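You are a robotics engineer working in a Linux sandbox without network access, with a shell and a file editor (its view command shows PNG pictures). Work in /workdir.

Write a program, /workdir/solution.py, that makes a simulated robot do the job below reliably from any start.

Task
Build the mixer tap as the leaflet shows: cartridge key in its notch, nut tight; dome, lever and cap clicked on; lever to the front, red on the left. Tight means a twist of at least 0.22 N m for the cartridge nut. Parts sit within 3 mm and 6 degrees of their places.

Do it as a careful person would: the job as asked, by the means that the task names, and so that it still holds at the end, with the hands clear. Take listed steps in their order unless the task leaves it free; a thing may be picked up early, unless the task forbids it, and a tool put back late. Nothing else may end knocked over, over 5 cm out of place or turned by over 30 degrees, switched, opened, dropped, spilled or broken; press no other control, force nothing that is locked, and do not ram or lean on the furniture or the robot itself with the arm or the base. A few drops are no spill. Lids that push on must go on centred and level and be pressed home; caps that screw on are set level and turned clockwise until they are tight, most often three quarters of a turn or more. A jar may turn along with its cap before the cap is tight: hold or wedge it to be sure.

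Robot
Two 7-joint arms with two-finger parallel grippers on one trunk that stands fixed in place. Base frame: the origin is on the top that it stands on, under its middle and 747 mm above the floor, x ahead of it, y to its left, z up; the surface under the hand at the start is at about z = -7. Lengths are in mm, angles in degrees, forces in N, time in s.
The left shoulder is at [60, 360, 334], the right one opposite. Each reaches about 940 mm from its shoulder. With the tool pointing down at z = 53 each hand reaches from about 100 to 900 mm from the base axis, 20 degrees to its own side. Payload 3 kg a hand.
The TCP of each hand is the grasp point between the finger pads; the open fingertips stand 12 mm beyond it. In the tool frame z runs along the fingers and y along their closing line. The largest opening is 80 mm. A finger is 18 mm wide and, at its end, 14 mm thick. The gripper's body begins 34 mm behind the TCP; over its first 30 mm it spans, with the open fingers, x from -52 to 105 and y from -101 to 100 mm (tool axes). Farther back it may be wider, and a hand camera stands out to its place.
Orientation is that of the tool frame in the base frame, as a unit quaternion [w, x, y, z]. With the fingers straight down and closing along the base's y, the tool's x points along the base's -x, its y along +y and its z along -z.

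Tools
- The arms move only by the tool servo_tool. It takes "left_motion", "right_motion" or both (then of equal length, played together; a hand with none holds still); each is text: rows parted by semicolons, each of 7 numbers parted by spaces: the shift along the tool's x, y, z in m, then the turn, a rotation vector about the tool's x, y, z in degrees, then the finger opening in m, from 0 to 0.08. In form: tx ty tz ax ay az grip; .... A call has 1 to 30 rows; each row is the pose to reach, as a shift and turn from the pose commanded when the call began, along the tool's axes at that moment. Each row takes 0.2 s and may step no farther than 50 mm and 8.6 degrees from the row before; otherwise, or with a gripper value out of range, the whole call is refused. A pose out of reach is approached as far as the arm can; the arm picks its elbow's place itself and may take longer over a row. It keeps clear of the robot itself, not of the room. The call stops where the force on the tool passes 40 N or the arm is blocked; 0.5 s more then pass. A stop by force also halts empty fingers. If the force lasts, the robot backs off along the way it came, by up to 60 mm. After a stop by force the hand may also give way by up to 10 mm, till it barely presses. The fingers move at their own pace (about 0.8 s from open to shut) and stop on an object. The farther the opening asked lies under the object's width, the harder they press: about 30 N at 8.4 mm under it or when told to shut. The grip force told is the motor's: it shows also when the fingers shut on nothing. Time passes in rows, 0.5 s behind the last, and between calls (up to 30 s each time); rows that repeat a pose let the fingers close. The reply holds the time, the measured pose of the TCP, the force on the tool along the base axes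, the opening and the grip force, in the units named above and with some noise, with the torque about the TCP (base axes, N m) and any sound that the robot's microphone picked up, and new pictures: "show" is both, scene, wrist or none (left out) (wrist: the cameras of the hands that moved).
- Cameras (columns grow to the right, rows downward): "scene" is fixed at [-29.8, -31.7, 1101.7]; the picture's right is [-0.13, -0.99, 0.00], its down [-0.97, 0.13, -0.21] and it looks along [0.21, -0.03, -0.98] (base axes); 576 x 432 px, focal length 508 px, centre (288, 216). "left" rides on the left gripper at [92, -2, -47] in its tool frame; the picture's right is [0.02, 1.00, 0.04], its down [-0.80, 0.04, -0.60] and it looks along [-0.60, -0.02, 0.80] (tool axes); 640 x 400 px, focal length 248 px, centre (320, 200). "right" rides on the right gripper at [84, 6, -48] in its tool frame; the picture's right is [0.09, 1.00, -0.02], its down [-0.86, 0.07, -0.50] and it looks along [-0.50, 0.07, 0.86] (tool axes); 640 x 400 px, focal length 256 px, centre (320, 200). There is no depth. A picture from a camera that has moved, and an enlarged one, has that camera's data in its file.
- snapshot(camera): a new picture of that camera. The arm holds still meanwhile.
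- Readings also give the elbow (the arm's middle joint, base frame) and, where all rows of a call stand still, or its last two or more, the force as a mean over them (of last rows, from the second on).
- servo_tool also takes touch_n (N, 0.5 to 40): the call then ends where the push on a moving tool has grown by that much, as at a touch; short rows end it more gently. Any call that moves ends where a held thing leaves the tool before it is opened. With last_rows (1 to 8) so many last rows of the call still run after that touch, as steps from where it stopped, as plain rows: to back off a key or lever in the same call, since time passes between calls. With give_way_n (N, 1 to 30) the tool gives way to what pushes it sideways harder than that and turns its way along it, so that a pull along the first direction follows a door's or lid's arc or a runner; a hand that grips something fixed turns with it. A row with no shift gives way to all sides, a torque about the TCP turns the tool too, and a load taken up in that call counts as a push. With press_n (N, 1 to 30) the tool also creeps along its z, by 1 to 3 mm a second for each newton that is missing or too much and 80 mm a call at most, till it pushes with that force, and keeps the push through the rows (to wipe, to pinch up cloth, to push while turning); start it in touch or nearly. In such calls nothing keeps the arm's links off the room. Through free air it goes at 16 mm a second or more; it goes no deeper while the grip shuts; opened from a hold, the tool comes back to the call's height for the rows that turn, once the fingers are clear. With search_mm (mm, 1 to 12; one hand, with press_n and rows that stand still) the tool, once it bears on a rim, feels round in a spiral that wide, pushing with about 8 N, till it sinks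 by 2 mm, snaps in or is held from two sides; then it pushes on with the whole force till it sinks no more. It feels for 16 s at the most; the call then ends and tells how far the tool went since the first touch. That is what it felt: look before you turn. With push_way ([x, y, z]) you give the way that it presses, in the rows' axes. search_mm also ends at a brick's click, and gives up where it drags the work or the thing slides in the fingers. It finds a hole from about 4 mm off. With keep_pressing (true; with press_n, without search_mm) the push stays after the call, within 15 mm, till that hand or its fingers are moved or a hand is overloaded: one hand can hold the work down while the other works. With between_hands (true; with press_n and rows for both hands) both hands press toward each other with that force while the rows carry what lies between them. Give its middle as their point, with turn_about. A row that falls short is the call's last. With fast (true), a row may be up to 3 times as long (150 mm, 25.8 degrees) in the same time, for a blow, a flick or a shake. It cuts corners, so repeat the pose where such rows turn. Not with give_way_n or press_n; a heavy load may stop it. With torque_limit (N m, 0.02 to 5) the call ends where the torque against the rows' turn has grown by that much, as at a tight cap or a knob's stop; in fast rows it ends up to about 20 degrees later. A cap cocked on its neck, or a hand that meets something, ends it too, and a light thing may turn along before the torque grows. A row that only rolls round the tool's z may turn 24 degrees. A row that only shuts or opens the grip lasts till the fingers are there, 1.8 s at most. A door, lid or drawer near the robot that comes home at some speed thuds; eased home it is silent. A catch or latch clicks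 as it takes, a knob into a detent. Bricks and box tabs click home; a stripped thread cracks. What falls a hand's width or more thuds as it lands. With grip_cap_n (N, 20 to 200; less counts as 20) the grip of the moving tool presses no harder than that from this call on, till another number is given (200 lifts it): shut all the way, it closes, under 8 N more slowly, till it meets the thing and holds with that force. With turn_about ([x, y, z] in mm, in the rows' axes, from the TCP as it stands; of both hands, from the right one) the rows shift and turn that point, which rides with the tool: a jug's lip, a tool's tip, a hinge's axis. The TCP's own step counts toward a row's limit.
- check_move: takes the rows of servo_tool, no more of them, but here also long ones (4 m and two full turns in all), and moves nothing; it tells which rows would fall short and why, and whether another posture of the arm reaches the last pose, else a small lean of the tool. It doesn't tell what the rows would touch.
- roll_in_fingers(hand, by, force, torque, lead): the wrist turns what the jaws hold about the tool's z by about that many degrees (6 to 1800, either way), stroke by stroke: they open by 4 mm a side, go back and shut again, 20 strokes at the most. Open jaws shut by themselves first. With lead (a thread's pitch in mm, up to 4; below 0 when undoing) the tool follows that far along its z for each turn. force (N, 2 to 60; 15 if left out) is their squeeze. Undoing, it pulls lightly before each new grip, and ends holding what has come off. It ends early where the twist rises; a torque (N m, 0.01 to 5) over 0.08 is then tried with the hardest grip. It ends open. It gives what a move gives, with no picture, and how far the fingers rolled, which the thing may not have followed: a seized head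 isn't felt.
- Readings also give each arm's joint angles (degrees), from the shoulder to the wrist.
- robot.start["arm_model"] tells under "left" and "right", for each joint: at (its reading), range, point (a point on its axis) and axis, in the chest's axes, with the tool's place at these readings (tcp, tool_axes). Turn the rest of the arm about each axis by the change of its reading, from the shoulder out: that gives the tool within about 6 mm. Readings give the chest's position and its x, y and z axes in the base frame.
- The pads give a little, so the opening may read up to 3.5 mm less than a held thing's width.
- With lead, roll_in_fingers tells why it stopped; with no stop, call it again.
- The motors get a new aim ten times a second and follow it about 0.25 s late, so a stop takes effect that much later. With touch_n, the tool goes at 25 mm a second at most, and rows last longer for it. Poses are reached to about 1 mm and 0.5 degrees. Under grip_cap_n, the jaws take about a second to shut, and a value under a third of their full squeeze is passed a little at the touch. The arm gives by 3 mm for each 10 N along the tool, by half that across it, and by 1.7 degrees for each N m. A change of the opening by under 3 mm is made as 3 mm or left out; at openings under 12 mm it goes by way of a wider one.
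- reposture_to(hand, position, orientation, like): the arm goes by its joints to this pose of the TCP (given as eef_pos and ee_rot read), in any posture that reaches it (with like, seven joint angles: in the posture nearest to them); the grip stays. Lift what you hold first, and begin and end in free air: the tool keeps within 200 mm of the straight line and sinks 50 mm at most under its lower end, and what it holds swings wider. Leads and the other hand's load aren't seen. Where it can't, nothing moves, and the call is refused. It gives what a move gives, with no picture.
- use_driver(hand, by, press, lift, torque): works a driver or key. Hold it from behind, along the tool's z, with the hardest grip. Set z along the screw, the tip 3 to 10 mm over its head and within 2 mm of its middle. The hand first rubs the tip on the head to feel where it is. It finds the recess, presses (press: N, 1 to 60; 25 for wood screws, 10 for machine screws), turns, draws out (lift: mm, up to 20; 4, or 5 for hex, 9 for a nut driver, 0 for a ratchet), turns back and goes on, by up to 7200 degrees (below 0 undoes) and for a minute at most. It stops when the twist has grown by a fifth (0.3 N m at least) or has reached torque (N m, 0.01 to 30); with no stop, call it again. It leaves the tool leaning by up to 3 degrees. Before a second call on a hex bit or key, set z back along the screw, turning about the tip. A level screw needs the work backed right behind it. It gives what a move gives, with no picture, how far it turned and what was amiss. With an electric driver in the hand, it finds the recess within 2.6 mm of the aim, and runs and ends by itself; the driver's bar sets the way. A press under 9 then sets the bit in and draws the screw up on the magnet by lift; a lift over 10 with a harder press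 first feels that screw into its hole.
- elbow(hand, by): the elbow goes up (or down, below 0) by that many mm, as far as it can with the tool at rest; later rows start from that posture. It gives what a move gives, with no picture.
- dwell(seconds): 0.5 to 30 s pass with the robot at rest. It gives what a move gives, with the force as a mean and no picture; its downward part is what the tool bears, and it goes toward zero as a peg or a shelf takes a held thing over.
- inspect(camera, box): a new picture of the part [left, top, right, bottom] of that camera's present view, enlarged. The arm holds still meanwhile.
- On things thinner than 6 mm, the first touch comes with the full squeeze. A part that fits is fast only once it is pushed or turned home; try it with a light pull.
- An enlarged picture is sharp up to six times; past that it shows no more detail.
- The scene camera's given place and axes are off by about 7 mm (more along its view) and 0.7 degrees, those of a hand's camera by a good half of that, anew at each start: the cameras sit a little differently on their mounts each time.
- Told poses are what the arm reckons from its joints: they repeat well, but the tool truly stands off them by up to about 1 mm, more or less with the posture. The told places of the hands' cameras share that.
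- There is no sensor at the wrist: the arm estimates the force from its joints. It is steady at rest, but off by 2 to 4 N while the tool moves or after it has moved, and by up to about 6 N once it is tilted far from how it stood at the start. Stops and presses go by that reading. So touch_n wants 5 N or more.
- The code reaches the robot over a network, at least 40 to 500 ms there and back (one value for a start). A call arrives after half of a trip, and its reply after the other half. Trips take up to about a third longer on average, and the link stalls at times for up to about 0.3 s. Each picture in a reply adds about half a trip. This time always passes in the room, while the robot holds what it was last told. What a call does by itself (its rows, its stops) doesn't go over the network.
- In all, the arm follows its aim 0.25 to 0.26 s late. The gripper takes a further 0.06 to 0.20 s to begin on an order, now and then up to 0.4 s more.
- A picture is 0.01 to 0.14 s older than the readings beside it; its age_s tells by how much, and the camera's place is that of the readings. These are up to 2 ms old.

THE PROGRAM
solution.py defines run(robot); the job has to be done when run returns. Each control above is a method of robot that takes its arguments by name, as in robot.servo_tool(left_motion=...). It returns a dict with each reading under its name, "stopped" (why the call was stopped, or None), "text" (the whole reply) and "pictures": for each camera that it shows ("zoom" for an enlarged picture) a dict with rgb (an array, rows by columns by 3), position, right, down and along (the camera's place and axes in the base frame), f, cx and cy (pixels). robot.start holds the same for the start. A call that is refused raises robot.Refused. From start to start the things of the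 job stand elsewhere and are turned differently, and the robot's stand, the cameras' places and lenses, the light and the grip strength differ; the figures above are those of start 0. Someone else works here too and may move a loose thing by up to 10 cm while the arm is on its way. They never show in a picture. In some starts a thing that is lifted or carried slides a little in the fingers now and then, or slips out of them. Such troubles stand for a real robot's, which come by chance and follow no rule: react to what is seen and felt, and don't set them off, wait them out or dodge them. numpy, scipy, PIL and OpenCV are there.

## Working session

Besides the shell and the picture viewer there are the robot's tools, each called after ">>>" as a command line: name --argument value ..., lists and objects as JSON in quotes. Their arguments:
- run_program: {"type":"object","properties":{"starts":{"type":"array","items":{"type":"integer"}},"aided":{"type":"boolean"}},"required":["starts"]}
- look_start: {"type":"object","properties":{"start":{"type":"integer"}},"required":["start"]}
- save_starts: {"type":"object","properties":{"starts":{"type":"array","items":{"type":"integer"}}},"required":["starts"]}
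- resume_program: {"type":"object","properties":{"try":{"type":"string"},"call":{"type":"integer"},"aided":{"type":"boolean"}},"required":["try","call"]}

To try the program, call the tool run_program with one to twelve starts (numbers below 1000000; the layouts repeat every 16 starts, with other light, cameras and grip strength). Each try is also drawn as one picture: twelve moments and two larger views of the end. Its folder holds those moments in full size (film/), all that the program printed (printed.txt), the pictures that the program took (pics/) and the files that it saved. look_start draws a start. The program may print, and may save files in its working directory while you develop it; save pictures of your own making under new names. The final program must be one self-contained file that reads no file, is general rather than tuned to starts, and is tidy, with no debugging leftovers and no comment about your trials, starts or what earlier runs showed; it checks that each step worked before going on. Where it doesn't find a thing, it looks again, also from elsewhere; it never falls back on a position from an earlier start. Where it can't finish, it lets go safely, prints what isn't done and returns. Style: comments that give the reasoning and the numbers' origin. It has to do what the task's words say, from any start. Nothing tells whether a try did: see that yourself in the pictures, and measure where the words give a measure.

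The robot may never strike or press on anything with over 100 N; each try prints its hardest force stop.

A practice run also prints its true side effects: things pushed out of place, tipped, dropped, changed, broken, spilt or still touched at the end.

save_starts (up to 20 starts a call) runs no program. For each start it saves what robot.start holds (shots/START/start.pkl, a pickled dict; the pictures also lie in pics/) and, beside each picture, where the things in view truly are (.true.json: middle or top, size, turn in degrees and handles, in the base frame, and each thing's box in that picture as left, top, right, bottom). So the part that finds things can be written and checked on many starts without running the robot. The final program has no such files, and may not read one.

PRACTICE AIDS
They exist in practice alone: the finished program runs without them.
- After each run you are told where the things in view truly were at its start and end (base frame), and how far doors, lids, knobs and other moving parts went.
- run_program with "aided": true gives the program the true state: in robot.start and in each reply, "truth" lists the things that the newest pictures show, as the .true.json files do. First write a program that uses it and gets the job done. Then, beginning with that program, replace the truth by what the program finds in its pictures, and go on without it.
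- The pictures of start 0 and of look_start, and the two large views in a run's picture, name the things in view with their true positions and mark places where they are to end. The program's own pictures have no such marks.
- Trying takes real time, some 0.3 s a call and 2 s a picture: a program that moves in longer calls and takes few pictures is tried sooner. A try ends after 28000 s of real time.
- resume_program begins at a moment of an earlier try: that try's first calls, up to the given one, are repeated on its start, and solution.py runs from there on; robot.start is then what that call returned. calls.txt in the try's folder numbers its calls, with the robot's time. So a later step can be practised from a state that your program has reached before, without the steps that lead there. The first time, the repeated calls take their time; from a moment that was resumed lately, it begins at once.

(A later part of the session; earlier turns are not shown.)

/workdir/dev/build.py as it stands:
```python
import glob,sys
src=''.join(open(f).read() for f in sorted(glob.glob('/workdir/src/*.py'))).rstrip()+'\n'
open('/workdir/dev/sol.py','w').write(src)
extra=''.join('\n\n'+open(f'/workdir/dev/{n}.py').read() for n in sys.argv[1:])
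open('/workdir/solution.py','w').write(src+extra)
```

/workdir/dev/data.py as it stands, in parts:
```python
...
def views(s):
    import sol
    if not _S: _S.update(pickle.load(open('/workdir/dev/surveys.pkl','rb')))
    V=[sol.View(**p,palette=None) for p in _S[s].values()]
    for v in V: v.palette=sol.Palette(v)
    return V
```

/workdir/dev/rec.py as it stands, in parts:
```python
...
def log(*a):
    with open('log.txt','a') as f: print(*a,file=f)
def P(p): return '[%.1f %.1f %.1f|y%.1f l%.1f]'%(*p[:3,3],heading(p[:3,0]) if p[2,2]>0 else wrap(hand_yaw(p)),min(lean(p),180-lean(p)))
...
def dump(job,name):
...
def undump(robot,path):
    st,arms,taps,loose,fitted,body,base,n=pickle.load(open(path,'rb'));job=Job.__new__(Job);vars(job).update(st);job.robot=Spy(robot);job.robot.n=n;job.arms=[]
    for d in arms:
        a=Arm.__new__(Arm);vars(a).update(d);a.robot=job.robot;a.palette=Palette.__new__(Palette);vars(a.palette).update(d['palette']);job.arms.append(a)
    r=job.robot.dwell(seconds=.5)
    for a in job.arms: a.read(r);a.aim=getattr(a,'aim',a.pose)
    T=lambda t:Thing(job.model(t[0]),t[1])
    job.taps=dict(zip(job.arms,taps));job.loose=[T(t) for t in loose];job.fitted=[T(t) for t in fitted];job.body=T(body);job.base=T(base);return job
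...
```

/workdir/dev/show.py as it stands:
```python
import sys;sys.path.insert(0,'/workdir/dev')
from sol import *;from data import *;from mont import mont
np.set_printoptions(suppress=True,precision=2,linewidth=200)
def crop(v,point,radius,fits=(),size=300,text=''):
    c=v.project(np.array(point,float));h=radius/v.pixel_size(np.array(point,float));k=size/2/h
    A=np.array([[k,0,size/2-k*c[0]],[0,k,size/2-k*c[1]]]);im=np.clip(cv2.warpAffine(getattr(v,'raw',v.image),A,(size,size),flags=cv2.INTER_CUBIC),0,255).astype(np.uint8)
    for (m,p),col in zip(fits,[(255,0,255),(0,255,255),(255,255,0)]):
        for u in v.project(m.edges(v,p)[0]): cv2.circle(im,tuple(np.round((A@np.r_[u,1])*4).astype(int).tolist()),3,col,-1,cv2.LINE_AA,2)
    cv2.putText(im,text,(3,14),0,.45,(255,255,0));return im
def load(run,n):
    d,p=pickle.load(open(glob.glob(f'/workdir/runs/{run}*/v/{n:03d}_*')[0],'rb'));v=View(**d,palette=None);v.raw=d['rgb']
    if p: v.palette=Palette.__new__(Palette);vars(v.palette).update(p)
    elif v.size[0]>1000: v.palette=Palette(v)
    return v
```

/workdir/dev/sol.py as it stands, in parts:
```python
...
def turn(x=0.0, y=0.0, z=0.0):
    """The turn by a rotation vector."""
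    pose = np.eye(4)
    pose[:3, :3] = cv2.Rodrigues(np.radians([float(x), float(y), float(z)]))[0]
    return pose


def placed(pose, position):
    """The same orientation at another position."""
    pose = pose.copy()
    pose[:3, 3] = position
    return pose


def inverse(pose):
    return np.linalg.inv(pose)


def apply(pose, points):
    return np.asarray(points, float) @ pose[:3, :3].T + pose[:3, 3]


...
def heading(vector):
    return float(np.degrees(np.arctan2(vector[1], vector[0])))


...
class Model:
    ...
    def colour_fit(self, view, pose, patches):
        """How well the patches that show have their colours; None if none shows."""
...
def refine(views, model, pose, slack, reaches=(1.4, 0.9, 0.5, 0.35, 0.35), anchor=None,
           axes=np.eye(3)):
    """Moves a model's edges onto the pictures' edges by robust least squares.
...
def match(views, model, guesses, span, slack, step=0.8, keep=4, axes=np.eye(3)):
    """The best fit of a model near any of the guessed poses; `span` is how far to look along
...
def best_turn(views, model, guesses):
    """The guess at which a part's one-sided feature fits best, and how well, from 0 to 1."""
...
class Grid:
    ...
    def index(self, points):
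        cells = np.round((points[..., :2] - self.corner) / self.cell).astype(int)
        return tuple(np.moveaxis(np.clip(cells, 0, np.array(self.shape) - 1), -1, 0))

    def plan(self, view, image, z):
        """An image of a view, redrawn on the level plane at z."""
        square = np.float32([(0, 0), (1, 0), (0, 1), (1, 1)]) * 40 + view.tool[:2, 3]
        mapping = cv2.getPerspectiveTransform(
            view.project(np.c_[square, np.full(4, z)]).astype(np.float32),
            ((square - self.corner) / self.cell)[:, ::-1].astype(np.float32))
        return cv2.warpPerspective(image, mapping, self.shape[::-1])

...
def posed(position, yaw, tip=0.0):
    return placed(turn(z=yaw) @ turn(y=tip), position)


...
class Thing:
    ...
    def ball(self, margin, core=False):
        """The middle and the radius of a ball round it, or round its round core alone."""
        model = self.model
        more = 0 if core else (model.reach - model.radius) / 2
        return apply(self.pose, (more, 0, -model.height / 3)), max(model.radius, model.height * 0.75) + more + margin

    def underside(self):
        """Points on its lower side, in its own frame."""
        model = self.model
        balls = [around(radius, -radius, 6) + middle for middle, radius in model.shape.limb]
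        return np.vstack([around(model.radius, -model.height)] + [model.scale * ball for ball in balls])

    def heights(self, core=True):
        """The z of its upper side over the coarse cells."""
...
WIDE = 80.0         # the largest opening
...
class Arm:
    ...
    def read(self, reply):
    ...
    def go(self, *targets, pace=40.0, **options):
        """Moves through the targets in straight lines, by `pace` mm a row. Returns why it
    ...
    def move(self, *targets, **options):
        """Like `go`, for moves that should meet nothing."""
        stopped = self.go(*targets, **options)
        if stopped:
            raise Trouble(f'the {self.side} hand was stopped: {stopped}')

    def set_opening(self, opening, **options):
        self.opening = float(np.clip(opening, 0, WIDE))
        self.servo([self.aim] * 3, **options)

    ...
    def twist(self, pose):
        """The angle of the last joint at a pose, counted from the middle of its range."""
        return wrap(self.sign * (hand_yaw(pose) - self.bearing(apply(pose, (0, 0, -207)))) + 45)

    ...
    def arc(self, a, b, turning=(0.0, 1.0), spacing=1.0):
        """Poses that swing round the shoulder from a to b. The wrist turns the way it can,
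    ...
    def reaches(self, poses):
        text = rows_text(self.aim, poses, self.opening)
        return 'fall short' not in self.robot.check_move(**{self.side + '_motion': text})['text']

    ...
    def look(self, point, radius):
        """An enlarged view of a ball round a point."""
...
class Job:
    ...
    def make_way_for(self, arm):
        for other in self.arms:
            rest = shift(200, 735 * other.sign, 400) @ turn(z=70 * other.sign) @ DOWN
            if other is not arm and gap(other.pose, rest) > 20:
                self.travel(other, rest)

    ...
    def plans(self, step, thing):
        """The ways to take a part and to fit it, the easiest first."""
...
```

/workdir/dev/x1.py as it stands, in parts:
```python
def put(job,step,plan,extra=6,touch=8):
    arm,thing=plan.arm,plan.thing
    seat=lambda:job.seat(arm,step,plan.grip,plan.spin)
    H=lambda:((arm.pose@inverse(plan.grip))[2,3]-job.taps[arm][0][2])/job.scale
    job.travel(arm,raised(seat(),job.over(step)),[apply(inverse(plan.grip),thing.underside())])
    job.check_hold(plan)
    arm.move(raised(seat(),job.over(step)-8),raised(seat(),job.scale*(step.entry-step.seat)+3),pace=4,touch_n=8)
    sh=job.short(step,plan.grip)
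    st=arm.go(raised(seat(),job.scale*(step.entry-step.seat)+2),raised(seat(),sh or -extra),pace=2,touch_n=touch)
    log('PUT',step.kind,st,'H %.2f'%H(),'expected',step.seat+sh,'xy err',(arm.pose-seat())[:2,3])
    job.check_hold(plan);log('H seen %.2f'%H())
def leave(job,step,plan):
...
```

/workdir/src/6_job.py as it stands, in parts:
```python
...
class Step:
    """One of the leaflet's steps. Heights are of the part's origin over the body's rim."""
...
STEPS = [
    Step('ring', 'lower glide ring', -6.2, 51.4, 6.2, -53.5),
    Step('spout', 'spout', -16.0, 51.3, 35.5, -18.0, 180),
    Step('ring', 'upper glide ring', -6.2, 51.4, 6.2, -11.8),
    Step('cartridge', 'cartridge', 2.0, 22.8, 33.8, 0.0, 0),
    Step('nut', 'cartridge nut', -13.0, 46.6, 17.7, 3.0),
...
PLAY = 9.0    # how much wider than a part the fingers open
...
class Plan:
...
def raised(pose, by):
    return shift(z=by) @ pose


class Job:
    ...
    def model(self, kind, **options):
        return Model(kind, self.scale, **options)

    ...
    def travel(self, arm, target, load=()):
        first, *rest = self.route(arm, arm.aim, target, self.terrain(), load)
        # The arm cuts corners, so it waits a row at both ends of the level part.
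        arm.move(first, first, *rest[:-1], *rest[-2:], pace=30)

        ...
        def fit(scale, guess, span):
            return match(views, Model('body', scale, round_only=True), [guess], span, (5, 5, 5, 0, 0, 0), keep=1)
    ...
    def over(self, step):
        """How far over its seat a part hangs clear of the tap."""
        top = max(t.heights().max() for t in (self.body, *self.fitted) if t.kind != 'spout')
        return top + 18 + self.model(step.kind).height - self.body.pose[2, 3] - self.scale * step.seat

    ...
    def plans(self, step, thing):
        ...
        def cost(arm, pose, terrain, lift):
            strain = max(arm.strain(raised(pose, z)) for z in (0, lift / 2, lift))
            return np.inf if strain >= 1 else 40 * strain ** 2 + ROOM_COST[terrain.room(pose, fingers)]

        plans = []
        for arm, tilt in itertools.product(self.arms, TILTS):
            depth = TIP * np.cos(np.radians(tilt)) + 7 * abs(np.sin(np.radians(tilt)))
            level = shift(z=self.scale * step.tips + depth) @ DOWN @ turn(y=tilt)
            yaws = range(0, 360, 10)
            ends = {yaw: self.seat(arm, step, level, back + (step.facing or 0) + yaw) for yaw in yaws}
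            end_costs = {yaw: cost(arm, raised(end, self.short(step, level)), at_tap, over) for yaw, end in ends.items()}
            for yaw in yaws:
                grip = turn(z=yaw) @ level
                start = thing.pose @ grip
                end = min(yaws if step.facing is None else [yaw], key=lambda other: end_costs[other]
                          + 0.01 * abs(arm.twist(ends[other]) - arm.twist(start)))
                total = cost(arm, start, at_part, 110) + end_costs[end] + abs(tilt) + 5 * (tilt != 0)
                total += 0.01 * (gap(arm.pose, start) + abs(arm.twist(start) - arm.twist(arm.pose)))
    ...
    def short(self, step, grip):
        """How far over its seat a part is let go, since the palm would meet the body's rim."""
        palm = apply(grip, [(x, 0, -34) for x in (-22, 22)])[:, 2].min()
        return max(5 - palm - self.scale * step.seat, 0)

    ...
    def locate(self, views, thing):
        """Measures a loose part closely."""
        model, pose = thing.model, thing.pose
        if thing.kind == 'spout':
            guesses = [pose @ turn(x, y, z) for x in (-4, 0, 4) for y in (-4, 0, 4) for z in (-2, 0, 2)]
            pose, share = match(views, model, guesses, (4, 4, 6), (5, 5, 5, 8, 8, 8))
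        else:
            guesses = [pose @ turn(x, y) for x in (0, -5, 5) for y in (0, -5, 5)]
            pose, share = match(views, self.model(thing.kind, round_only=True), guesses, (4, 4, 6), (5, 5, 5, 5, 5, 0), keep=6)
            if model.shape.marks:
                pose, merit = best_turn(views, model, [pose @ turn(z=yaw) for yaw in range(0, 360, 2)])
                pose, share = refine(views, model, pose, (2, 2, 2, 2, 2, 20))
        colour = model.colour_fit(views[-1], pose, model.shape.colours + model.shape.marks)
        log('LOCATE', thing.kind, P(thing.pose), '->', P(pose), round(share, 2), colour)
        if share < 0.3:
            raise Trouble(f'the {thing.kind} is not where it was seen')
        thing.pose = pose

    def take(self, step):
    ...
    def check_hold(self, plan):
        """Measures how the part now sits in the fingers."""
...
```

```bash
cd /workdir && cat dev/x2.py dev/data.py dev/mont.py dev/t_det.py; ls runs; ls runs/015_start14; ls runs/017_start14; cat runs/015_start14/log.txt | cut -c1-230 | head -120
```

```text
def run(robot):
    job=undump(robot,'/workdir/runs/015_start14/state_1.pkl');arm=job.arms[1];th=[t for t in job.loose if t.kind=='spout'][0]
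    for name,g,w in [('tube42',shift(42,0,-11.5)@turn(z=180)@DOWN,30),('tube52',shift(52,0,-7.5)@turn(z=180)@DOWN,30),('hub0',shift(0,0,-6)@turn(z=180)@DOWN,60),('hub45',shift(0,0,-6)@turn(z=135)@DOWN,58)]:
        log('TEST',name)
        if th not in job.loose: job.loose.append(th)
        job.travel(arm,raised(th.pose@g,60));arm.set_opening(80);job.locate([arm.look(*th.ball(8))],th)
        home=th.pose.copy();arm.set_opening(w);arm.move(home@shift(z=25)@g,home@g,pace=5,touch_n=8);arm.set_opening(0)
        plan=Plan(0,arm,th,inverse(home)@arm.pose,0);job.check_hold(plan);log('grip',arm.reply['right_grip_force'],arm.width)
        arm.move(raised(home@g,60),pace=8);job.check_hold(plan);log('w',arm.width,arm.force)
        a=arm.aim;arm.move(placed(turn(z=hand_yaw(a))@DOWN,a[:3,3]),shift(x=-100)@a,a,pace=30);job.check_hold(plan)
        arm.go(home@g,pace=5,touch_n=8);arm.set_opening(w);arm.move(home@shift(z=40)@g);th.pose=home
import pickle,glob,json,numpy as np
def survey(s): return pickle.load(open(glob.glob(f'/workdir/runs/01[01]_start{s}/views.pkl')[0],'rb'))
SHORT={'glide ring':'ring','swivel spout':'spout','mixer cartridge':'cartridge','heat stop ring':'stop','cartridge nut':'nut','dome cover':'dome','mixer lever':'lever','red and blue index cap':'cap'}
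def truth(s):
    out={}
    for k in (s%16,s%16+16):
        for c in ['scene','left','right']:
            for t in json.load(open(f'/workdir/shots/{k}/pics/000_{c}.true.json'))['things']:
                l=out.setdefault(SHORT.get(t['name'],t['name']),[])
                if not any(np.linalg.norm(np.subtract(t['centre'],u['centre']))<5 for u in l): l.append(t)
    return out
_S={}
def views(s):
    import sol
    if not _S: _S.update(pickle.load(open('/workdir/dev/surveys.pkl','rb')))
    V=[sol.View(**p,palette=None) for p in _S[s].values()]
    for v in V: v.palette=sol.Palette(v)
    return V
import sys
from PIL import Image, ImageDraw
def mont(files,out,cols=3,scale=1.0,label=True):
    ims=[Image.open(f).convert('RGB') if isinstance(f,str) else Image.fromarray(f) for f in files]
    w=int(max(i.width for i in ims)*scale);h=int(max(i.height for i in ims)*scale)
    rows=(len(ims)+cols-1)//cols
    M=Image.new('RGB',(w*cols,h*rows))
    for k,i in enumerate(ims):
        i=i.resize((int(i.width*scale),int(i.height*scale)),Image.LANCZOS)
        if label and isinstance(files[k],str): ImageDraw.Draw(i).text((3,3),'/'.join(files[k].split('/')[-2:])[-40:],fill=(255,255,0))
        M.paste(i,((k%cols)*w,(k//cols)*h))
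    M.save(out)
if __name__=='__main__':
    mont(sys.argv[3:],'/workdir/dev/m.png',int(sys.argv[1]),float(sys.argv[2]))
import sys,time;sys.path.insert(0,'dev')
from show import *
ims=[];out={}
for s in map(int,sys.argv[2:]):
    V=views(s);T=truth(s);t=time.time();line=''
    allowed=(wall_heights(V,-5)==0)&(robot_heights()<20);out[s]=[]
    for kind in 'body cartridge stop cap lever ring ring nut spout dome'.split():
        M=Model(kind,.975);p,m=find(V,M,-5,allowed)
        if p is None: line+=' %s none'%kind;continue
        e=min([np.hypot(*(apply(p,((M.reach-M.radius)/2,0,-10))[:2]-u['centre'][:2])) for u in T[kind]]) if kind in T else 0
        line+=' %s %.2f%s'%(kind[:3],m,'' if e<8 else '!!%d'%e);out[s].append((kind,p))
        if M.shape.marks: line+='(%d)'%wrap(heading(p[:3,0])-T[kind][0]['yaw']-dict(cartridge=90,cap=180).get(kind,-90))
        allowed&=np.linalg.norm(COARSE.xy-p[:2,3],axis=-1)>M.radius+8+20*(kind=='body')
    print(s,line,'%.0fs'%(time.time()-t),flush=True)
pickle.dump(out,open(f'dev/det{sys.argv[1]}.pkl','wb'))
002_start14
003_start14
004_start14
006_start14
007_start14
008_start14
009_start14
010_start16
010_start17
010_start18
010_start19
010_start20
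010_start21
010_start22
010_start23
011_start24
011_start25
011_start26
011_start27
011_start28
011_start29
011_start30
011_start31
013_start0
014_start14
015_start14
016_start14
017_start14
calls.txt
crash.txt
film
film.png
log.txt
pics
printed.txt
solution.py
state_0.pkl
state_1.pkl
state_2.pkl
v
calls.txt
film
film.png
log.txt
pics
printed.txt
solution.py
v
 #1 s l 7  [459.2,300.4,399.8] w80.0 F[-1,1,0] T[-0.19,-0.23,0.04] q[4,-28,4,136,2,71,7] 
 #2 s r 11  [459.9,-299.8,399.6] w80.0 F[1,0,-1] T[-0.18,0.0,-0.03] q[10,-28,-1,136,0,71,9] 
 #3 s l 12  [343.0,171.3,411.0] w80.0 F[2,-1,0] T[0.01,0.14,0.04] q[12,-19,11,125,16,106,21] 
 #4 s r 12  [346.9,-169.9,405.9] w80.0 F[2,0,2] T[0.0,-0.05,0.11] q[17,-18,7,125,15,105,22] 
 #5 s l 3  [343.0,171.5,410.9] w14.5 F[2,-1,0] T[0.01,0.13,0.03] q[12,-19,11,125,16,106,21] 
   view 1 calibrate
 #7 s l 3  [343.0,171.5,410.9] w80.0 F[2,-1,0] T[0.01,0.13,0.03] q[12,-19,11,125,16,106,21] 
   view 2 calibrate
   view 3 calibrate
 #10 s r 3  [347.0,-170.1,405.8] w14.5 F[2,0,2] T[0.01,-0.05,0.1] q[17,-18,7,125,15,105,22] 
   view 4 calibrate
 #12 s r 3  [347.0,-170.0,405.7] w80.0 F[2,0,2] T[-0.01,-0.06,0.11] q[17,-18,7,126,15,105,22] 
   view 5 calibrate
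   view 6 calibrate
   view 7 survey
   view 8 survey
 #25 s r 20  [351.8,-611.1,402.3] w80.0 F[1,0,0] T[0.07,0.02,-0.21] q[-15,-27,-22,132,-7,83,17] 
 #26 s r 9  [199.9,-735.6,400.0] w80.0 F[1,0,-1] T[-0.02,0.06,-0.19] q[-29,-35,-34,136,-19,75,18] 
 #27 s l 20  [364.7,56.6,226.3] w80.0 F[0,1,0] T[-0.09,-0.22,0.14] q[34,-11,14,149,-10,42,-85] 
 #28 s l 9  [364.6,6.8,140.7] w80.0 F[1,0,1] T[0.0,0.02,0.19] q[37,6,12,144,-2,30,-143] 
   view 9 measure_tap
 #30 s l 17  [364.8,7.3,139.8] w80.0 F[0,0,0] T[-0.12,-0.05,0.11] q[43,6,6,144,-1,30,-44] 
   view 10 measure_tap
 #32 s l 17  [365.6,7.5,139.9] w80.0 F[-1,2,0] T[-0.17,-0.28,0.03] q[49,6,0,144,0,30,55] 
   view 11 measure_tap
0.9966935365197909 [364.82   7.92  94.58 364.58   7.4   94.58 365.02   7.09  94.58] [364.7 7.4 94.6|y4.3 l0.0]
 #34 s l 20  [492.2,238.3,221.0] w80.0 F[0,0,0] T[0.0,-0.26,-0.03] q[35,-8,-20,145,-4,42,42] 
 #35 s l 20  [298.1,693.4,376.0] w80.0 F[-1,1,1] T[0.05,-0.34,0.1] q[-4,-37,-43,137,-25,73,29] 
 #36 s l 6  [202.5,735.5,400.8] w80.0 F[0,0,-1] T[-0.1,-0.09,-0.05] q[-12,-43,-45,135,-30,80,27] 
 #37 s r 20  [499.0,-405.1,269.4] w80.0 F[-1,-1,0] T[0.03,-0.28,-0.04] q[24,-15,-29,143,-10,51,-69] 
 #38 s r 20  [362.9,8.3,148.0] w80.0 F[1,-1,0] T[-0.04,0.1,-0.21] q[54,6,-3,142,1,32,-146] 
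 #39 s r 1  [363.4,8.2,140.0] w80.0 F[1,0,0] T[0.01,0.06,-0.21] q[54,8,-3,142,1,30,-146] 
   view 12 measure_tap
 #41 s r 17  [364.4,7.3,139.8] w80.0 F[1,0,-1] T[-0.14,-0.06,-0.02] q[64,8,-13,142,3,31,-47] 
   view 13 measure_tap
 #43 s r 17  [364.8,7.0,139.3] w80.0 F[-1,0,1] T[-0.09,-0.07,-0.12] q[76,9,-25,142,7,31,50] 
   view 14 measure_tap
0.9966935365197909 [364.89   7.67  94.09 364.71   7.71  94.09 364.76   7.5   94.09] [364.8 7.6 94.1|y5.3 l0.0]
STATE 0 call 44
 #45 check_move r 7   every row is in reach
 #46 s r 16  [253.0,258.7,88.1] w80.0 F[0,0,1] T[-0.25,-0.08,-0.11] q[74,36,-2,105,2,39,22] 
   view 15 take
LOCATE ring [253.1 258.8 22.1|y-0.0 l0.0] -> [252.7 259.3 21.5|y-0.0 l0.1] 0.98 0.9291515946388245
 #48 check_move r 6   every row is in reach
PLAN right 0 [252.7 259.3 27.3|y50.0 l0.1] -25
 #49 s r 3  [253.1,258.6,88.2] w60.0 F[0,0,1] T[-0.24,-0.09,-0.11] q[74,36,-2,105,2,39,22] 
 #50 s r 10 {'touch_n': 8} [253.5,260.5,39.7] w60.0 F[0,0,0] T[-0.14,-0.08,0.06] q[74,42,-1,103,2,35,22] 
 #51 s r 5 {'touch_n': 8} [252.9,258.4,27.3] w60.0 F[0,0,1] T[-0.09,-0.01,-0.19] q[74,44,-1,102,1,34,22] 
 #52 s r 3  [252.9,258.4,27.3] w50.5 F[0,0,1] T[-0.09,-0.02,-0.21] q[74,44,-1,102,1,34,22] 
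   view 16 check_hold
HOLD ring [ 1.55 -0.76 -1.  ] [-0.02 -0.07 -0.  ] 0.9
 #54 s r 6  [252.6,258.8,47.0] w50.5 F[0,-2,-1] T[0.01,-0.07,-0.06] q[74,41,-1,103,1,36,22] 
 #55 s r 18  [366.2,7.7,121.7] w50.5 F[-1,0,0] T[-0.04,-0.24,-0.13] q[60,11,-9,142,3,28,23] 
   view 17 check_hold
HOLD ring [ 0.01 -0.04  0.03] [-0.04  0.06 -0.  ] 0.67
 #57 s r 4 {'touch_n': 8} [366.2,8.7,108.3] w50.5 F[0,0,0] T[-0.1,-0.05,-0.04] q[60,13,-9,141,4,26,23] 
 #58 s r 20 {'touch_n': 8} [364.6,7.3,69.7] w50.5 F[-3,-1,1] T[-0.31,0.19,-0.08] q[61,19,-9,141,9,21,19] 
 #59 s r 2 {'touch_n': 8} [364.4,7.5,65.4] w50.5 F[-3,-1,2] T[-0.16,0.07,-0.08] q[61,19,-9,141,9,20,19] 
PUT ring None H -33.61 expected -33.961266650000034 xy err [-1.18 -0.51]
   view 18 check_hold
HOLD ring [-0.82 -0.    0.25] [-0.3   5.77  0.1 ] 0.45
H seen -33.54
 #61 s r 3  [364.4,7.5,65.3] w60.3 F[1,0,0] T[-0.15,0.01,-0.09] q[61,19,-9,141,9,20,19] 
 #62 s r 4  [364.8,7.7,119.1] w60.3 F[-1,0,0] T[-0.11,-0.11,-0.22] q[62,11,-11,142,5,28,22] 
 #63 s r 3  [364.8,7.8,119.0] w80.0 F[-1,0,0] T[-0.1,-0.11,-0.22] q[62,11,-11,142,5,28,22] 
   view 19 leave
LOCATE ring [364.7 7.6 40.8|y-24.9 l0.0] -> [365.0 7.4 40.5|y-24.9 l0.8] 0.47 0.15982793271541595
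STATE 1 call 64
 #65 check_move r 8   every row is in reach
 #66 s r 15  [390.6,253.3,92.0] w80.0 F[0,-1,0] T[0.07,-0.15,-0.24] q[56,42,6,95,6,40,-21] 
   view 20 take
LOCATE spout [391.2 252.7 36.3|y-73.7 l8.4] -> [391.3 250.8 41.3|y-72.2 l18.5] 0.78 0.5106603503227234
 #68 check_move r 7   every row is in reach
 #69 s r 6  [390.9,251.1,97.6] w80.0 F[0,-1,1] T[0.05,-0.07,-0.16] q[48,44,12,90,13,50,-30] 
   view 21 take
LOCATE spout [391.3 250.8 41.3|y-72.2 l18.5] -> [391.5 250.6 41.4|y-72.6 l18.6] 0.78 0.6552047729492188
 #71 check_move r 7   every row is in reach
PLAN right 4 [390.3 251.2 37.6|y79.7 l18.6] 185
 #72 s r 3  [391.0,251.1,97.8] w60.0 F[0,-1,0] T[0.06,-0.07,-0.16] q[48,44,12,90,13,50,-30] 
 #73 s r 8 {'touch_n': 8} [396.5,248.0,58.3] w60.0 F[1,1,1] T[-0.16,-0.1,-0.02] q[47,49,12,88,13,47,-32] 
 #74 s r 8 {'touch_n': 8} [390.2,251.3,37.8] w60.0 F[1,0,2] T[-0.14,-0.15,-0.03] q[48,51,13,88,12,45,-32] 
 #75 s r 3  [390.1,251.2,37.6] w50.8 F[1,0,2] T[-0.15,-0.13,-0.04] q[48,51,13,88,12,45,-32] 
   view 22 check_hold
HOLD spout [0.34 0.13 1.19] [ 0.02 -0.47 -1.46] 0.93
 #77 s r 6  [395.8,248.4,56.6] w50.5 F[1,0,-1] T[-0.08,0.08,-0.04] q[47,49,12,88,12,47,-32] 
 #78 s r 20  [385.6,95.8,123.5] w50.2 F[0,-1,-2] T[0.01,-0.27,0.03] q[73,22,-19,125,13,35,68] 
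 #79 s r 12  [365.1,7.8,143.3] w50.2 F[1,0,-2] T[-0.14,-0.05,-0.08] q[73,8,-22,142,7,31,72] 
   view 23 check_hold
HOLD spout [-3.3   0.02  1.24] [ -0.14 -13.36  -1.17] 0.56
 #81 s r 4 {'touch_n': 8} [362.3,7.7,132.0] w50.2 F[1,-1,-2] T[-0.11,-0.07,-0.04] q[67,10,-18,139,28,38,53] 
 #82 s r 20 {'touch_n': 8} [363.3,8.6,113.2] w50.2 F[1,0,-1] T[-0.15,-0.06,0.02] q[66,14,-17,138,30,36,52] stopped in row 12 (right hand): the force on the tool changed by as much as was asked; the commanded pose now lies on the r
PUT spout stopped in row 12 (right hand): the force on the tool changed by as much as was asked; the commanded pose now lies on the row's line, as far along as the tool got H 20.07 expected -18.0 xy err [ 0.83 -0.13]
   view 24 check_hold
HOLD spout [ 4.44 -0.01 -0.38] [ 0.04 -4.31  0.21] 0.74
H seen 21.95
 #84 s r 3  [363.1,9.7,113.4] w60.3 F[0,0,1] T[-0.07,-0.07,0.07] q[66,14,-17,138,30,36,52] 
 #85 s r 1  [362.4,9.2,118.4] w60.3 F[0,0,0] T[-0.11,0.01,-0.19] q[66,13,-17,138,29,37,52] 
 #86 s r 3  [362.4,9.2,118.8] w80.0 F[0,0,1] T[-0.1,0.05,-0.21] q[66,13,-17,138,29,37,52] 
   view 25 leave
LOCATE spout [364.8 7.5 76.1|y-174.9 l0.0] -> [364.2 5.9 73.3|y-177.1 l6.1] 0.17 0.11020903289318085
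the spout is not where it was seen
STATE 2 call 87
 #88 check_move r 9   right hand would fall short: row 4, 5 (row 4: the arm would meet the robot's body; short by 64.0 mm and 0.0 degrees; another posture of the arm reaches the last pose)
 #89 check_move r 9   every row is in reach
 #90 s r 19  [356.6,32.6,119.5] w80.0 F[-3,-4,1] T[-0.08,0.05,-0.14] q[8,19,41,135,0,37,73] stops so far: 1, the hardest at 57 N | stopped in row 5 (right hand): the force on the tool passed its limit at 57 N (the readings are fro
```

View /workdir/start0/pics/000_scene.png

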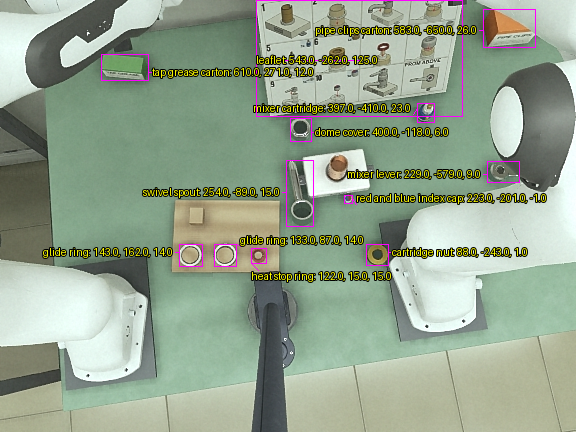

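```bash
cd /workdir && ls pics dev/*.png runs/00[2-4]_start14/pics | head -120
```

```text
dev/m.png
dev/scenes0.png
dev/scenes1.png
dev/scenes2.png
dev/scenes3.png

pics:

runs/002_start14/pics:
000_left.json
000_left.png
000_right.json
000_right.png
000_scene.json
000_scene.png
004_scene.json
004_scene.png
005_zoom.json
005_zoom.png
009_right.json
009_right.png

runs/003_start14/pics:
000_left.json
000_left.png
000_right.json
000_right.png
000_scene.json
000_scene.png
003_right.json
003_right.png
004_zoom.json
004_zoom.png
005_zoom.json
005_zoom.png
006_zoom.json
006_zoom.png
007_zoom.json
007_zoom.png
008_zoom.json
008_zoom.png
010_zoom.json
010_zoom.png
011_zoom.json
011_zoom.png
012_zoom.json
012_zoom.png
013_zoom.json
013_zoom.png

runs/004_start14/pics:
000_left.json
000_left.png
000_right.json
000_right.png
000_scene.json
000_scene.png
007_right.json
007_right.png
008_zoom.json
008_zoom.png
013_right.json
013_right.png
014_zoom.json
014_zoom.png
019_right.json
019_right.png
020_zoom.json
020_zoom.png
024_right.json
024_right.png
025_zoom.json
025_zoom.png
030_right.json
030_right.png
031_zoom.json
031_zoom.png
035_right.json
035_right.png
036_zoom.json
036_zoom.png
042_right.json
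042_right.png
043_zoom.json
043_zoom.png
047_right.json
047_right.png
048_zoom.json
048_zoom.png
053_right.json
053_right.png
054_zoom.json
054_zoom.png
059_right.json
059_right.png
060_zoom.json
060_zoom.png
065_right.json
065_right.png
066_zoom.json
066_zoom.png
070_right.json
070_right.png
071_zoom.json
071_zoom.png
076_right.json
076_right.png
077_zoom.json
077_zoom.png
081_right.json
081_right.png
082_zoom.json
082_zoom.png
090_left.json
090_left.png
091_zoom.json
091_zoom.png
096_left.json
096_left.png
097_zoom.json
```

```bash
cd /workdir && python3 dev/mont.py 3 0.6 runs/003_start14/pics/003_right.png runs/003_start14/pics/00[4-8]_zoom.png
```

```text
(no output)
```

View /workdir/dev/m.png

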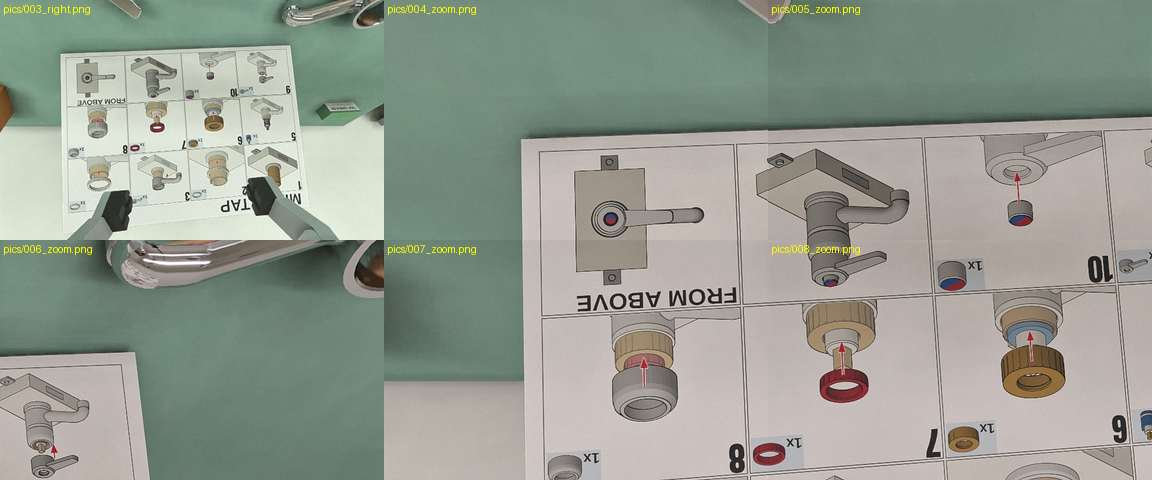

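```bash
cd /workdir && python3 -c "
from PIL import Image
a=Image.open('runs/003_start14/pics/004_zoom.png');b=Image.open('runs/003_start14/pics/007_zoom.png');c=Image.open('runs/003_start14/pics/005_zoom.png');d=Image.open('runs/003_start14/pics/008_zoom.png')
M=Image.new('RGB',(1280,800));M.paste(a,(0,0));M.paste(c,(640,0));M.paste(b,(0,400));M.paste(d,(640,400))
M.crop((240,220,1240,790)).rotate(180).save('dev/m.png')"
```

```text
(no output)
```

View /workdir/dev/m.png

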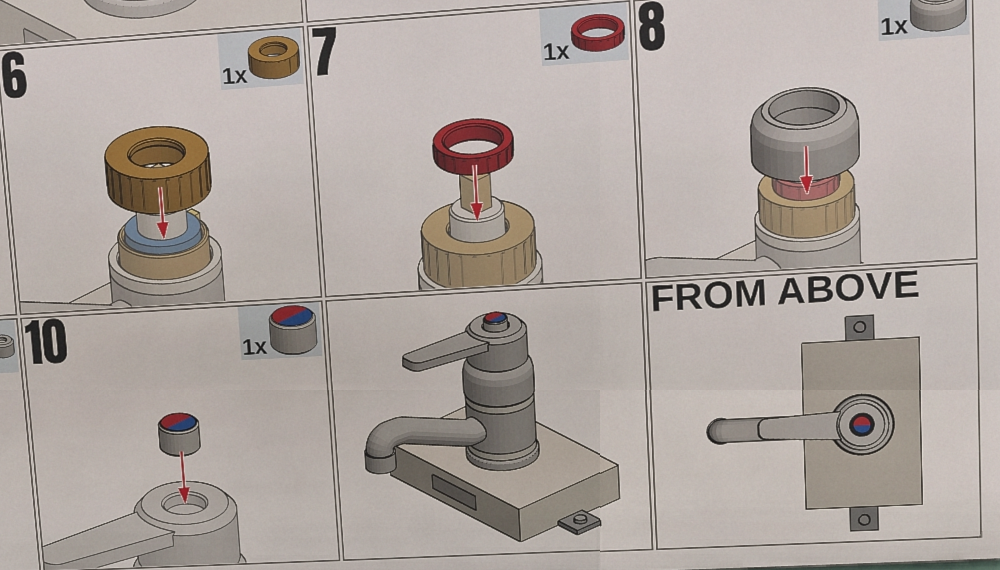

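```bash
cd /workdir && python3 - <<'E'
import re
s=open('src/6_job.py').read()
s=s.replace("Step('spout', 'spout', -16.0","Step('spout', 'spout', -18.0")
s=s.replace("            yaws = range(0, 360, 10)\n","            yaws = range(0, 360, 45 if step.kind == 'spout' else 15)\n")
old=s[s.index("        model, pose = thing.model, thing.pose\n        if thing.kind == 'spout':"):s.index("        colour = model.colour_fit(views[-1]")]
new='''        model, hub = thing.model, self.model(thing.kind, round_only=True)
        upright = posed(thing.pose[:3, 3], heading(thing.pose[:3, 0]), 10 * (thing.kind == 'spout'))
        fits = []
        for middle, tilts in ((thing.pose, (-4, 0, 4)), (upright, range(-16, 17, 4))):
            guesses = [middle @ turn(y=y) @ turn(x) for x in tilts for y in tilts]
            fits.append(match(views, hub, guesses, (5, 5, 7), (5, 5, 5, 5, 5, 0), step=1.2, keep=8))
            if fits[-1][1] > 0.7:
                break
        pose, share = max(fits, key=lambda fit: fit[1])
        if model.shape.marks:
            pose, merit = best_turn(views, model, [pose @ turn(z=yaw) for yaw in range(0, 360, 2)])
            pose, _ = refine(views, model, pose, (2, 2, 2, 2, 2, 20))
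'''
s=s.replace(old,new)
open('src/6_job.py','w').write(s)
E
cat > dev/xput.py <<'E'
def Hof(job,plan): return ((plan.arm.pose@inverse(plan.grip))[2,3]-job.taps[plan.arm][0][2])/job.scale
def put(job,step,plan,extra=6,touch=8):
    arm,thing=plan.arm,plan.thing
    seat=lambda:job.seat(arm,step,plan.grip,plan.spin)
    H=lambda:Hof(job,plan)
    job.travel(arm,raised(seat(),job.over(step)),[apply(inverse(plan.grip),thing.underside())])
    job.check_hold(plan)
    arm.move(raised(seat(),job.over(step)-8),pace=4,touch_n=8)
    sh=job.short(step,plan.grip)
    st=arm.go(raised(seat(),sh or -extra),pace=2,touch_n=touch)
    log('PUT',step.kind,st and st[:60],'H %.2f'%H(),'expected',step.seat+sh,'xy err',(arm.pose-seat())[:2,3])
    job.check_hold(plan);log('H seen %.2f'%H())
    return abs(H()-step.seat-sh)<3
def leave(job,step,plan):
    arm,thing=plan.arm,plan.thing
    arm.set_opening(job.scale*step.width+PLAY)
    thing.pose=job.seat(arm,step,plan.grip,plan.spin)@inverse(plan.grip);job.fitted.append(thing)
    arm.move(placed(arm.pose,(*arm.pose[:2,3],max(t.heights().max() for t in job.fitted+[job.body])+25)),pace=15)
    arm.set_opening(WIDE)
    try: job.locate([arm.look(*thing.ball(12,core=True))],Thing(thing.model,thing.pose))
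    except Trouble as e: log(e)
def dumpplan(job,plan,name):
    pickle.dump((job.arms.index(plan.arm),plan.thing.kind,plan.thing.pose,plan.grip,plan.spin),open(f'plan_{name}.pkl','wb'));dump(job,name)
def undumpplan(robot,run,name):
    import glob
    d=glob.glob(f'/workdir/runs/{run}*')[0];job=undump(robot,f'{d}/state_{name}.pkl');a,k,p,g,s=pickle.load(open(f'{d}/plan_{name}.pkl','rb'))
    return job,Plan(0,job.arms[a],Thing(job.model(k),p),g,s)
E
cat > dev/x2.py <<'E'
def run(robot):
    job=undump(robot,'/workdir/runs/015_start14/state_1.pkl')
    for k in (1,2,3,4):
        step=STEPS[k];dump(job,k);plan=job.take(step);ok=put(job,step,plan);dumpplan(job,plan,f'p{k}')
        if not ok or k==4: break
        leave(job,step,plan)
E
python3 dev/build.py rec xput x2 guard
```

```text
(no output)
```

>>> resume_program --try "015_start14" --call 64

```text
start 14: the program ran to its end; ended at 241 s after 50 calls; force stops 0; side effects: none; picture: runs/018_start14/film.png
truly, at the start (base frame, mm): glide ring middle [247.0, 326.0, 18.0], turned 119.0 degrees; swivel spout middle [405.0, 203.0, 22.0], turned 19.0 degrees; glide ring middle [253.0, 259.0, 19.0], turned -88.0 degrees; mixer cartridge middle [157.0, -159.0, 30.0], turned -28.0 degrees; heat stop ring middle [255.0, 196.0, 20.0], turned 0.0 degrees; cartridge nut middle [244.0, 40.0, 7.0], turned 9.0 degrees; dome cover middle [366.0, -323.0, 11.0], turned 79.0 degrees; mixer lever middle [441.0, -130.0, 14.0], turned 152.0 degrees; red and blue index cap middle [281.0, -281.0, 4.0], turned -91.0 degrees; leaflet middle [615.0, 7.0, 130.0], turned -77.0 degrees; tap parts board middle [295.0, 261.0, 14.0], turned -88.0 degrees; pipe clips carton middle [703.0, -409.0, 34.0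], turned -21.0 degrees; tap grease carton middle [628.0, 506.0, 17.0], turned -79.0 degrees
truly, at the end (base frame, mm): glide ring middle [247.0, 325.0, 18.0], turned 119.0 degrees; swivel spout middle [405.0, 203.0, 22.0], turned 19.0 degrees; glide ring middle [365.0, 7.0, 38.0], turned -110.0 degrees; mixer cartridge middle [157.0, -159.0, 30.0], turned -28.0 degrees; heat stop ring middle [256.0, 195.0, 20.0], turned 0.0 degrees; cartridge nut middle [244.0, 40.0, 7.0], turned 9.0 degrees; dome cover middle [366.0, -323.0, 11.0], turned 79.0 degrees; mixer lever middle [441.0, -130.0, 14.0], turned 152.0 degrees; red and blue index cap middle [281.0, -281.0, 4.0], turned -91.0 degrees
CRASH Trouble('no steady way to take the spout') 1250
```

```bash
cd /workdir && cat > dev/l.sh <<'E'
#!/bin/bash
# usage: l.sh RUN [grep -v pattern]
cat /workdir/runs/$1*/log.txt | grep -v "^      err" | grep -v -E "${2:-XXXX}" | cut -c1-${W:-210}
E
chmod +x dev/l.sh; dev/l.sh 018 | head -40
```

```text
 #65 dwell r 1 {'seconds': 0.5} [364.9,7.8,118.8] w80.0 F[-1,0,0] T[-0.1,-0.1,-0.22] q[62,11,-11,142,5,28,22] 
STATE 1 call 65
 #66 s r 18  [489.5,-200.7,198.5] w80.0 F[0,1,0] T[-0.32,-0.01,-0.08] q[45,-4,-25,145,-2,38,21] 
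 #67 s r 18  [484.5,-460.6,278.3] w80.0 F[0,0,0] T[-0.15,-0.08,-0.25] q[28,-20,-40,144,-16,53,24] 
 #68 s r 17  [199.0,-734.0,401.6] w80.0 F[1,0,-1] T[-0.06,-0.12,-0.12] q[-11,-45,-46,135,-31,81,28] 
 #69 check_move l 10   left hand would fall short: row 8, 9, 10 (row 8: the arm would meet the robot's body; short by 23.0 mm and 88.0 degrees; another posture of the arm reaches the last pose)
 #70 check_move r 13   every row is in reach
 #71 s r 18  [542.8,-532.1,292.1] w80.0 F[0,0,1] T[-0.12,-0.21,-0.04] q[33,-6,-52,129,-5,54,4] 
 #72 s r 18  [630.0,-257.7,256.2] w80.0 F[0,0,0] T[-0.06,-0.2,-0.28] q[46,11,-38,119,10,50,-16] 
 #73 s r 18  [565.7,38.7,254.8] w80.0 F[-1,-1,-1] T[-0.01,-0.12,-0.16] q[55,20,-19,106,13,52,-37] 
 #74 s r 17  [391.4,254.2,90.1] w80.0 F[-1,-1,0] T[-0.09,-0.17,-0.16] q[64,42,-4,94,16,41,-57] 
   view 1 take
LOCATE spout [391.2 252.7 36.3|y-73.7 l8.4] -> [391.9 252.2 39.3|y-74.1 l19.1] 0.79 0.6259022355079651
 #76 s r 18  [573.3,22.3,254.4] w80.0 F[-1,-1,-1] T[-0.06,0.05,-0.08] q[54,20,-20,106,13,52,-36] 
 #77 s r 18  [629.9,-274.0,255.5] w80.0 F[0,0,-1] T[-0.1,0.01,-0.24] q[44,11,-37,119,9,51,-15] 
 #78 s r 18  [527.7,-553.5,298.2] w80.0 F[0,0,0] T[-0.04,-0.15,-0.01] q[31,-8,-53,130,-8,56,6] 
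 #79 s r 17  [200.1,-733.3,401.2] w80.0 F[2,0,1] T[0.04,0.1,-0.11] q[-10,-45,-46,135,-31,81,28] 
 #80 check_move l 10   left hand would fall short: row 8, 9, 10 (row 8: the arm would meet the robot's body; short by 23.0 mm and 89.0 degrees; another posture of the arm reaches the last pose)
 #81 check_move r 13   every row is in reach
 #82 s r 18  [544.0,-530.4,292.2] w80.0 F[0,0,0] T[-0.08,-0.21,-0.11] q[34,-6,-53,129,-6,55,5] 
 #83 s r 18  [630.1,-258.0,270.1] w80.0 F[1,0,-1] T[-0.17,-0.02,-0.19] q[46,11,-38,116,12,55,-18] 
 #84 s r 18  [564.9,38.3,269.9] w80.0 F[1,-1,0] T[-0.1,-0.05,-0.09] q[54,22,-20,98,18,65,-42] 
 #85 s r 18  [391.1,253.2,93.9] w80.0 F[0,0,1] T[-0.08,0.03,-0.12] q[64,48,-6,81,18,61,-60] 
   view 2 take
LOCATE spout [391.9 252.2 39.3|y-74.1 l19.1] -> [391.8 252.2 39.5|y-72.5 l18.4] 0.79 0.44836196303367615
 #87 s r 18  [564.5,38.3,270.0] w80.0 F[0,-1,-1] T[-0.14,-0.09,-0.19] q[56,23,-22,98,18,65,-42] 
 #88 s r 18  [630.0,-257.8,270.6] w80.0 F[1,0,-1] T[-0.12,0.02,0.06] q[47,11,-39,117,12,55,-18] 
 #89 s r 18  [543.0,-531.6,292.5] w80.0 F[-1,0,0] T[-0.1,-0.28,-0.22] q[37,-6,-56,129,-6,55,5] 
 #90 s r 18  [199.5,-734.0,402.1] w80.0 F[1,0,0] T[-0.1,0.05,-0.06] q[-10,-46,-46,135,-32,81,29] 
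 #91 check_move l 10   left hand would fall short: row 8, 9, 10 (row 8: the arm would meet the robot's body; short by 23.0 mm and 90.0 degrees; another posture of the arm reaches the last pose)
 #92 check_move r 13   right hand would fall short: row 7, 8, 9, 10, 11, 12, 13 (row 7: the arm would meet the robot's body; short by 103.0 mm and 152.0 degrees; another posture of the arm reaches the last pose
 #93 check_move l 10   left hand would fall short: row 9, 10 (row 9: the arm would meet the robot's body; short by 30.0 mm and 110.0 degrees; another posture of the arm reaches the last pose)
 #94 check_move r 16   right hand would fall short: row 13, 14, 15, 16 (row 13: the arm would meet the robot's body; short by 14.0 mm and 111.0 degrees; another posture of the arm reaches the last pose)
 #95 check_move r 13   right hand would fall short: row 6, 7, 8, 9, 10, 11, 12, 13 (row 6: joint 2, 7 at its end (1 is at the shoulder); short by 74.0 mm and 116.0 degrees; another posture of the arm reaches th
 #96 check_move l 10   left hand would fall short: row 8, 9, 10 (row 8: the arm would meet the robot's body; short by 24.0 mm and 92.0 degrees; another posture of the arm reaches the last pose)
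 #97 check_move l 10   left hand would fall short: row 4, 5, 6, 7, 8, 9, 10 (row 4: the arm would meet the robot's body; short by 47.0 mm and 98.0 degrees; another posture of the arm reaches the last pose)
 #98 check_move r 13   every row is in reach
 #99 s r 18  [543.6,-531.2,292.6] w80.0 F[0,-1,0] T[-0.09,-0.13,-0.05] q[37,-6,-56,129,-6,55,5] 
 #100 s r 18  [630.0,-257.3,249.2] w80.0 F[1,-1,0] T[-0.04,-0.04,-0.27] q[48,14,-40,117,15,53,-11] 
 #101 s r 18  [564.1,38.8,246.6] w80.0 F[1,0,0] T[-0.01,-0.05,-0.18] q[58,24,-25,101,24,61,-18] 
```

```bash
cd /workdir && W=500 dev/l.sh 018 | grep check_move | head -3; python3 - <<'E'
import pickle
d=pickle.load(open('shots/14/start.pkl','rb'))
import numpy as np
for k,v in d['arm_model'].items(): print(k,v)
print(d['text'])
E
cat > dev/x3.py <<'E'
def run(robot):
    job=undump(robot,'/workdir/runs/015_start14/state_1.pkl');step=STEPS[1];th=[t for t in job.loose if t.kind=='spout'][0]
    arm=job.arms[0];job.make_way_for(arm)
    for plan in [p for p in job.plans(step,th) if p.arm is arm][:4]:
        start=th.pose@plan.grip;end=job.seat(arm,step,plan.grip,plan.spin);hover,over=raised(start,110),raised(end,job.over(step))
        ps=[*arm.arc(arm.pose,hover,spacing=6)[1:],start,*arm.arc(hover,over,spacing=3),end]
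        log('PLAN',plan.cost,[(P(p),round(arm.twist(p))) for p in ps]);arm.reaches(ps)
E
python3 dev/build.py rec xput x3 guard
```

```text
 #69 check_move l 10   left hand would fall short: row 8, 9, 10 (row 8: the arm would meet the robot's body; short by 23.0 mm and 88.0 degrees; another posture of the arm reaches the last pose)
 #70 check_move r 13   every row is in reach
 #80 check_move l 10   left hand would fall short: row 8, 9, 10 (row 8: the arm would meet the robot's body; short by 23.0 mm and 89.0 degrees; another posture of the arm reaches the last pose)
left {'at': [5.01, -27.02, 5.1, 145.15, 2.62, 61.79, 8.31], 'range': [[-164.0, 164.0], [-99.0, 99.0], [-164.0, 164.0], [6.0, 174.0], [-164.0, 164.0], [-33.0, 179.0], [-209.0, 119.0]], 'point': [[60.0, 360.0, 0.0], [60.0, 360.0, 0.0], [-83.0, 372.5, 281.5], [-10.7, 358.8, 318.9], [362.1, 300.5, 210.1], [362.1, 300.5, 210.1], [449.2, 287.8, 103.1]], 'axis': [[0.0, 0.0, -1.0], [0.0872, 0.9962, 0.0], [0.4526, -0.0396, -0.8909], [0.1658, 0.9853, 0.0404], [-0.8721, 0.1274, 0.4725], [0.1446, 0.9895, 0.0001], [-0.0003, -0.0001, 1.0]], 'slides': [False, False, False, False, False, False, False], 'tcp': [449.3, 287.8, 3.1], 'tool_axes': [[-1.0, 0.0001, -0.0003], [0.0001, 1.0, 0.0001], [0.0003, 0.0001, -1.0]]}
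right {'at': [13.83, 0.3, 4.7, 117.77, -0.03, 61.92, 18.55], 'range': [[-164.0, 164.0], [-99.0, 99.0], [-164.0, 164.0], [6.0, 174.0], [-164.0, 164.0], [-33.0, 179.0], [-209.0, 119.0]], 'point': [[60.0, -360.0, 0.0], [60.0, -360.0, 0.0], [61.6, -359.6, 316.0], [139.8, -333.4, 315.6], [497.9, -213.3, 207.7], [497.9, -213.3, 207.7], [581.3, -185.4, 100.7]], 'axis': [[0.0, 0.0, 1.0], [-0.2391, 0.971, 0.0], [0.0051, 0.0013, 1.0], [-0.3178, 0.9482, 0.0004], [0.8366, 0.2806, -0.4706], [-0.318, 0.9481, 0.0], [0.0001, 0.0, -1.0]], 'slides': [False, False, False, False, False, False, False], 'tcp': [581.3, -185.4, 0.7], 'tool_axes': [[-1.0, 0.0001, -0.0001], [0.0001, 1.0, 0.0], [0.0001, 0.0, -1.0]]}
time: 0.0
left_eef_pos: [449.4, 287.7, 337.1]
left_ee_rot: [0.0, 0.0, 1.0, 0.0]
left_wrist_force: [0.0, 0.0, 0.0]
left_wrist_torque: [0.0, 0.0, 0.0]
left_gripper_width: 80.0
left_grip_force: 0.1
left_joint angles: [5.0, -27.0, 5.1, 145.2, 2.6, 61.8, 8.3]
left_elbow: [-11.0, 358.9, 653.2]
right_eef_pos: [581.3, -185.4, 334.6]
right_ee_rot: [0.0, 0.0, 1.0, 0.0]
right_wrist_force: [0.0, 0.0, 0.0]
right_wrist_torque: [0.0, 0.0, 0.0]
right_gripper_width: 80.0
right_grip_force: 0.1
right_joint angles: [13.8, 0.3, 4.7, 117.8, 0.0, 61.9, 18.5]
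right_elbow: [139.9, -333.1, 649.9]
chest position: [-0.1, 0.0, 334.0]
chest axes: [[1.0, 0.0, 0.0], [0.0, 1.0, 0.0], [0.0, 0.0, 1.0]]
```

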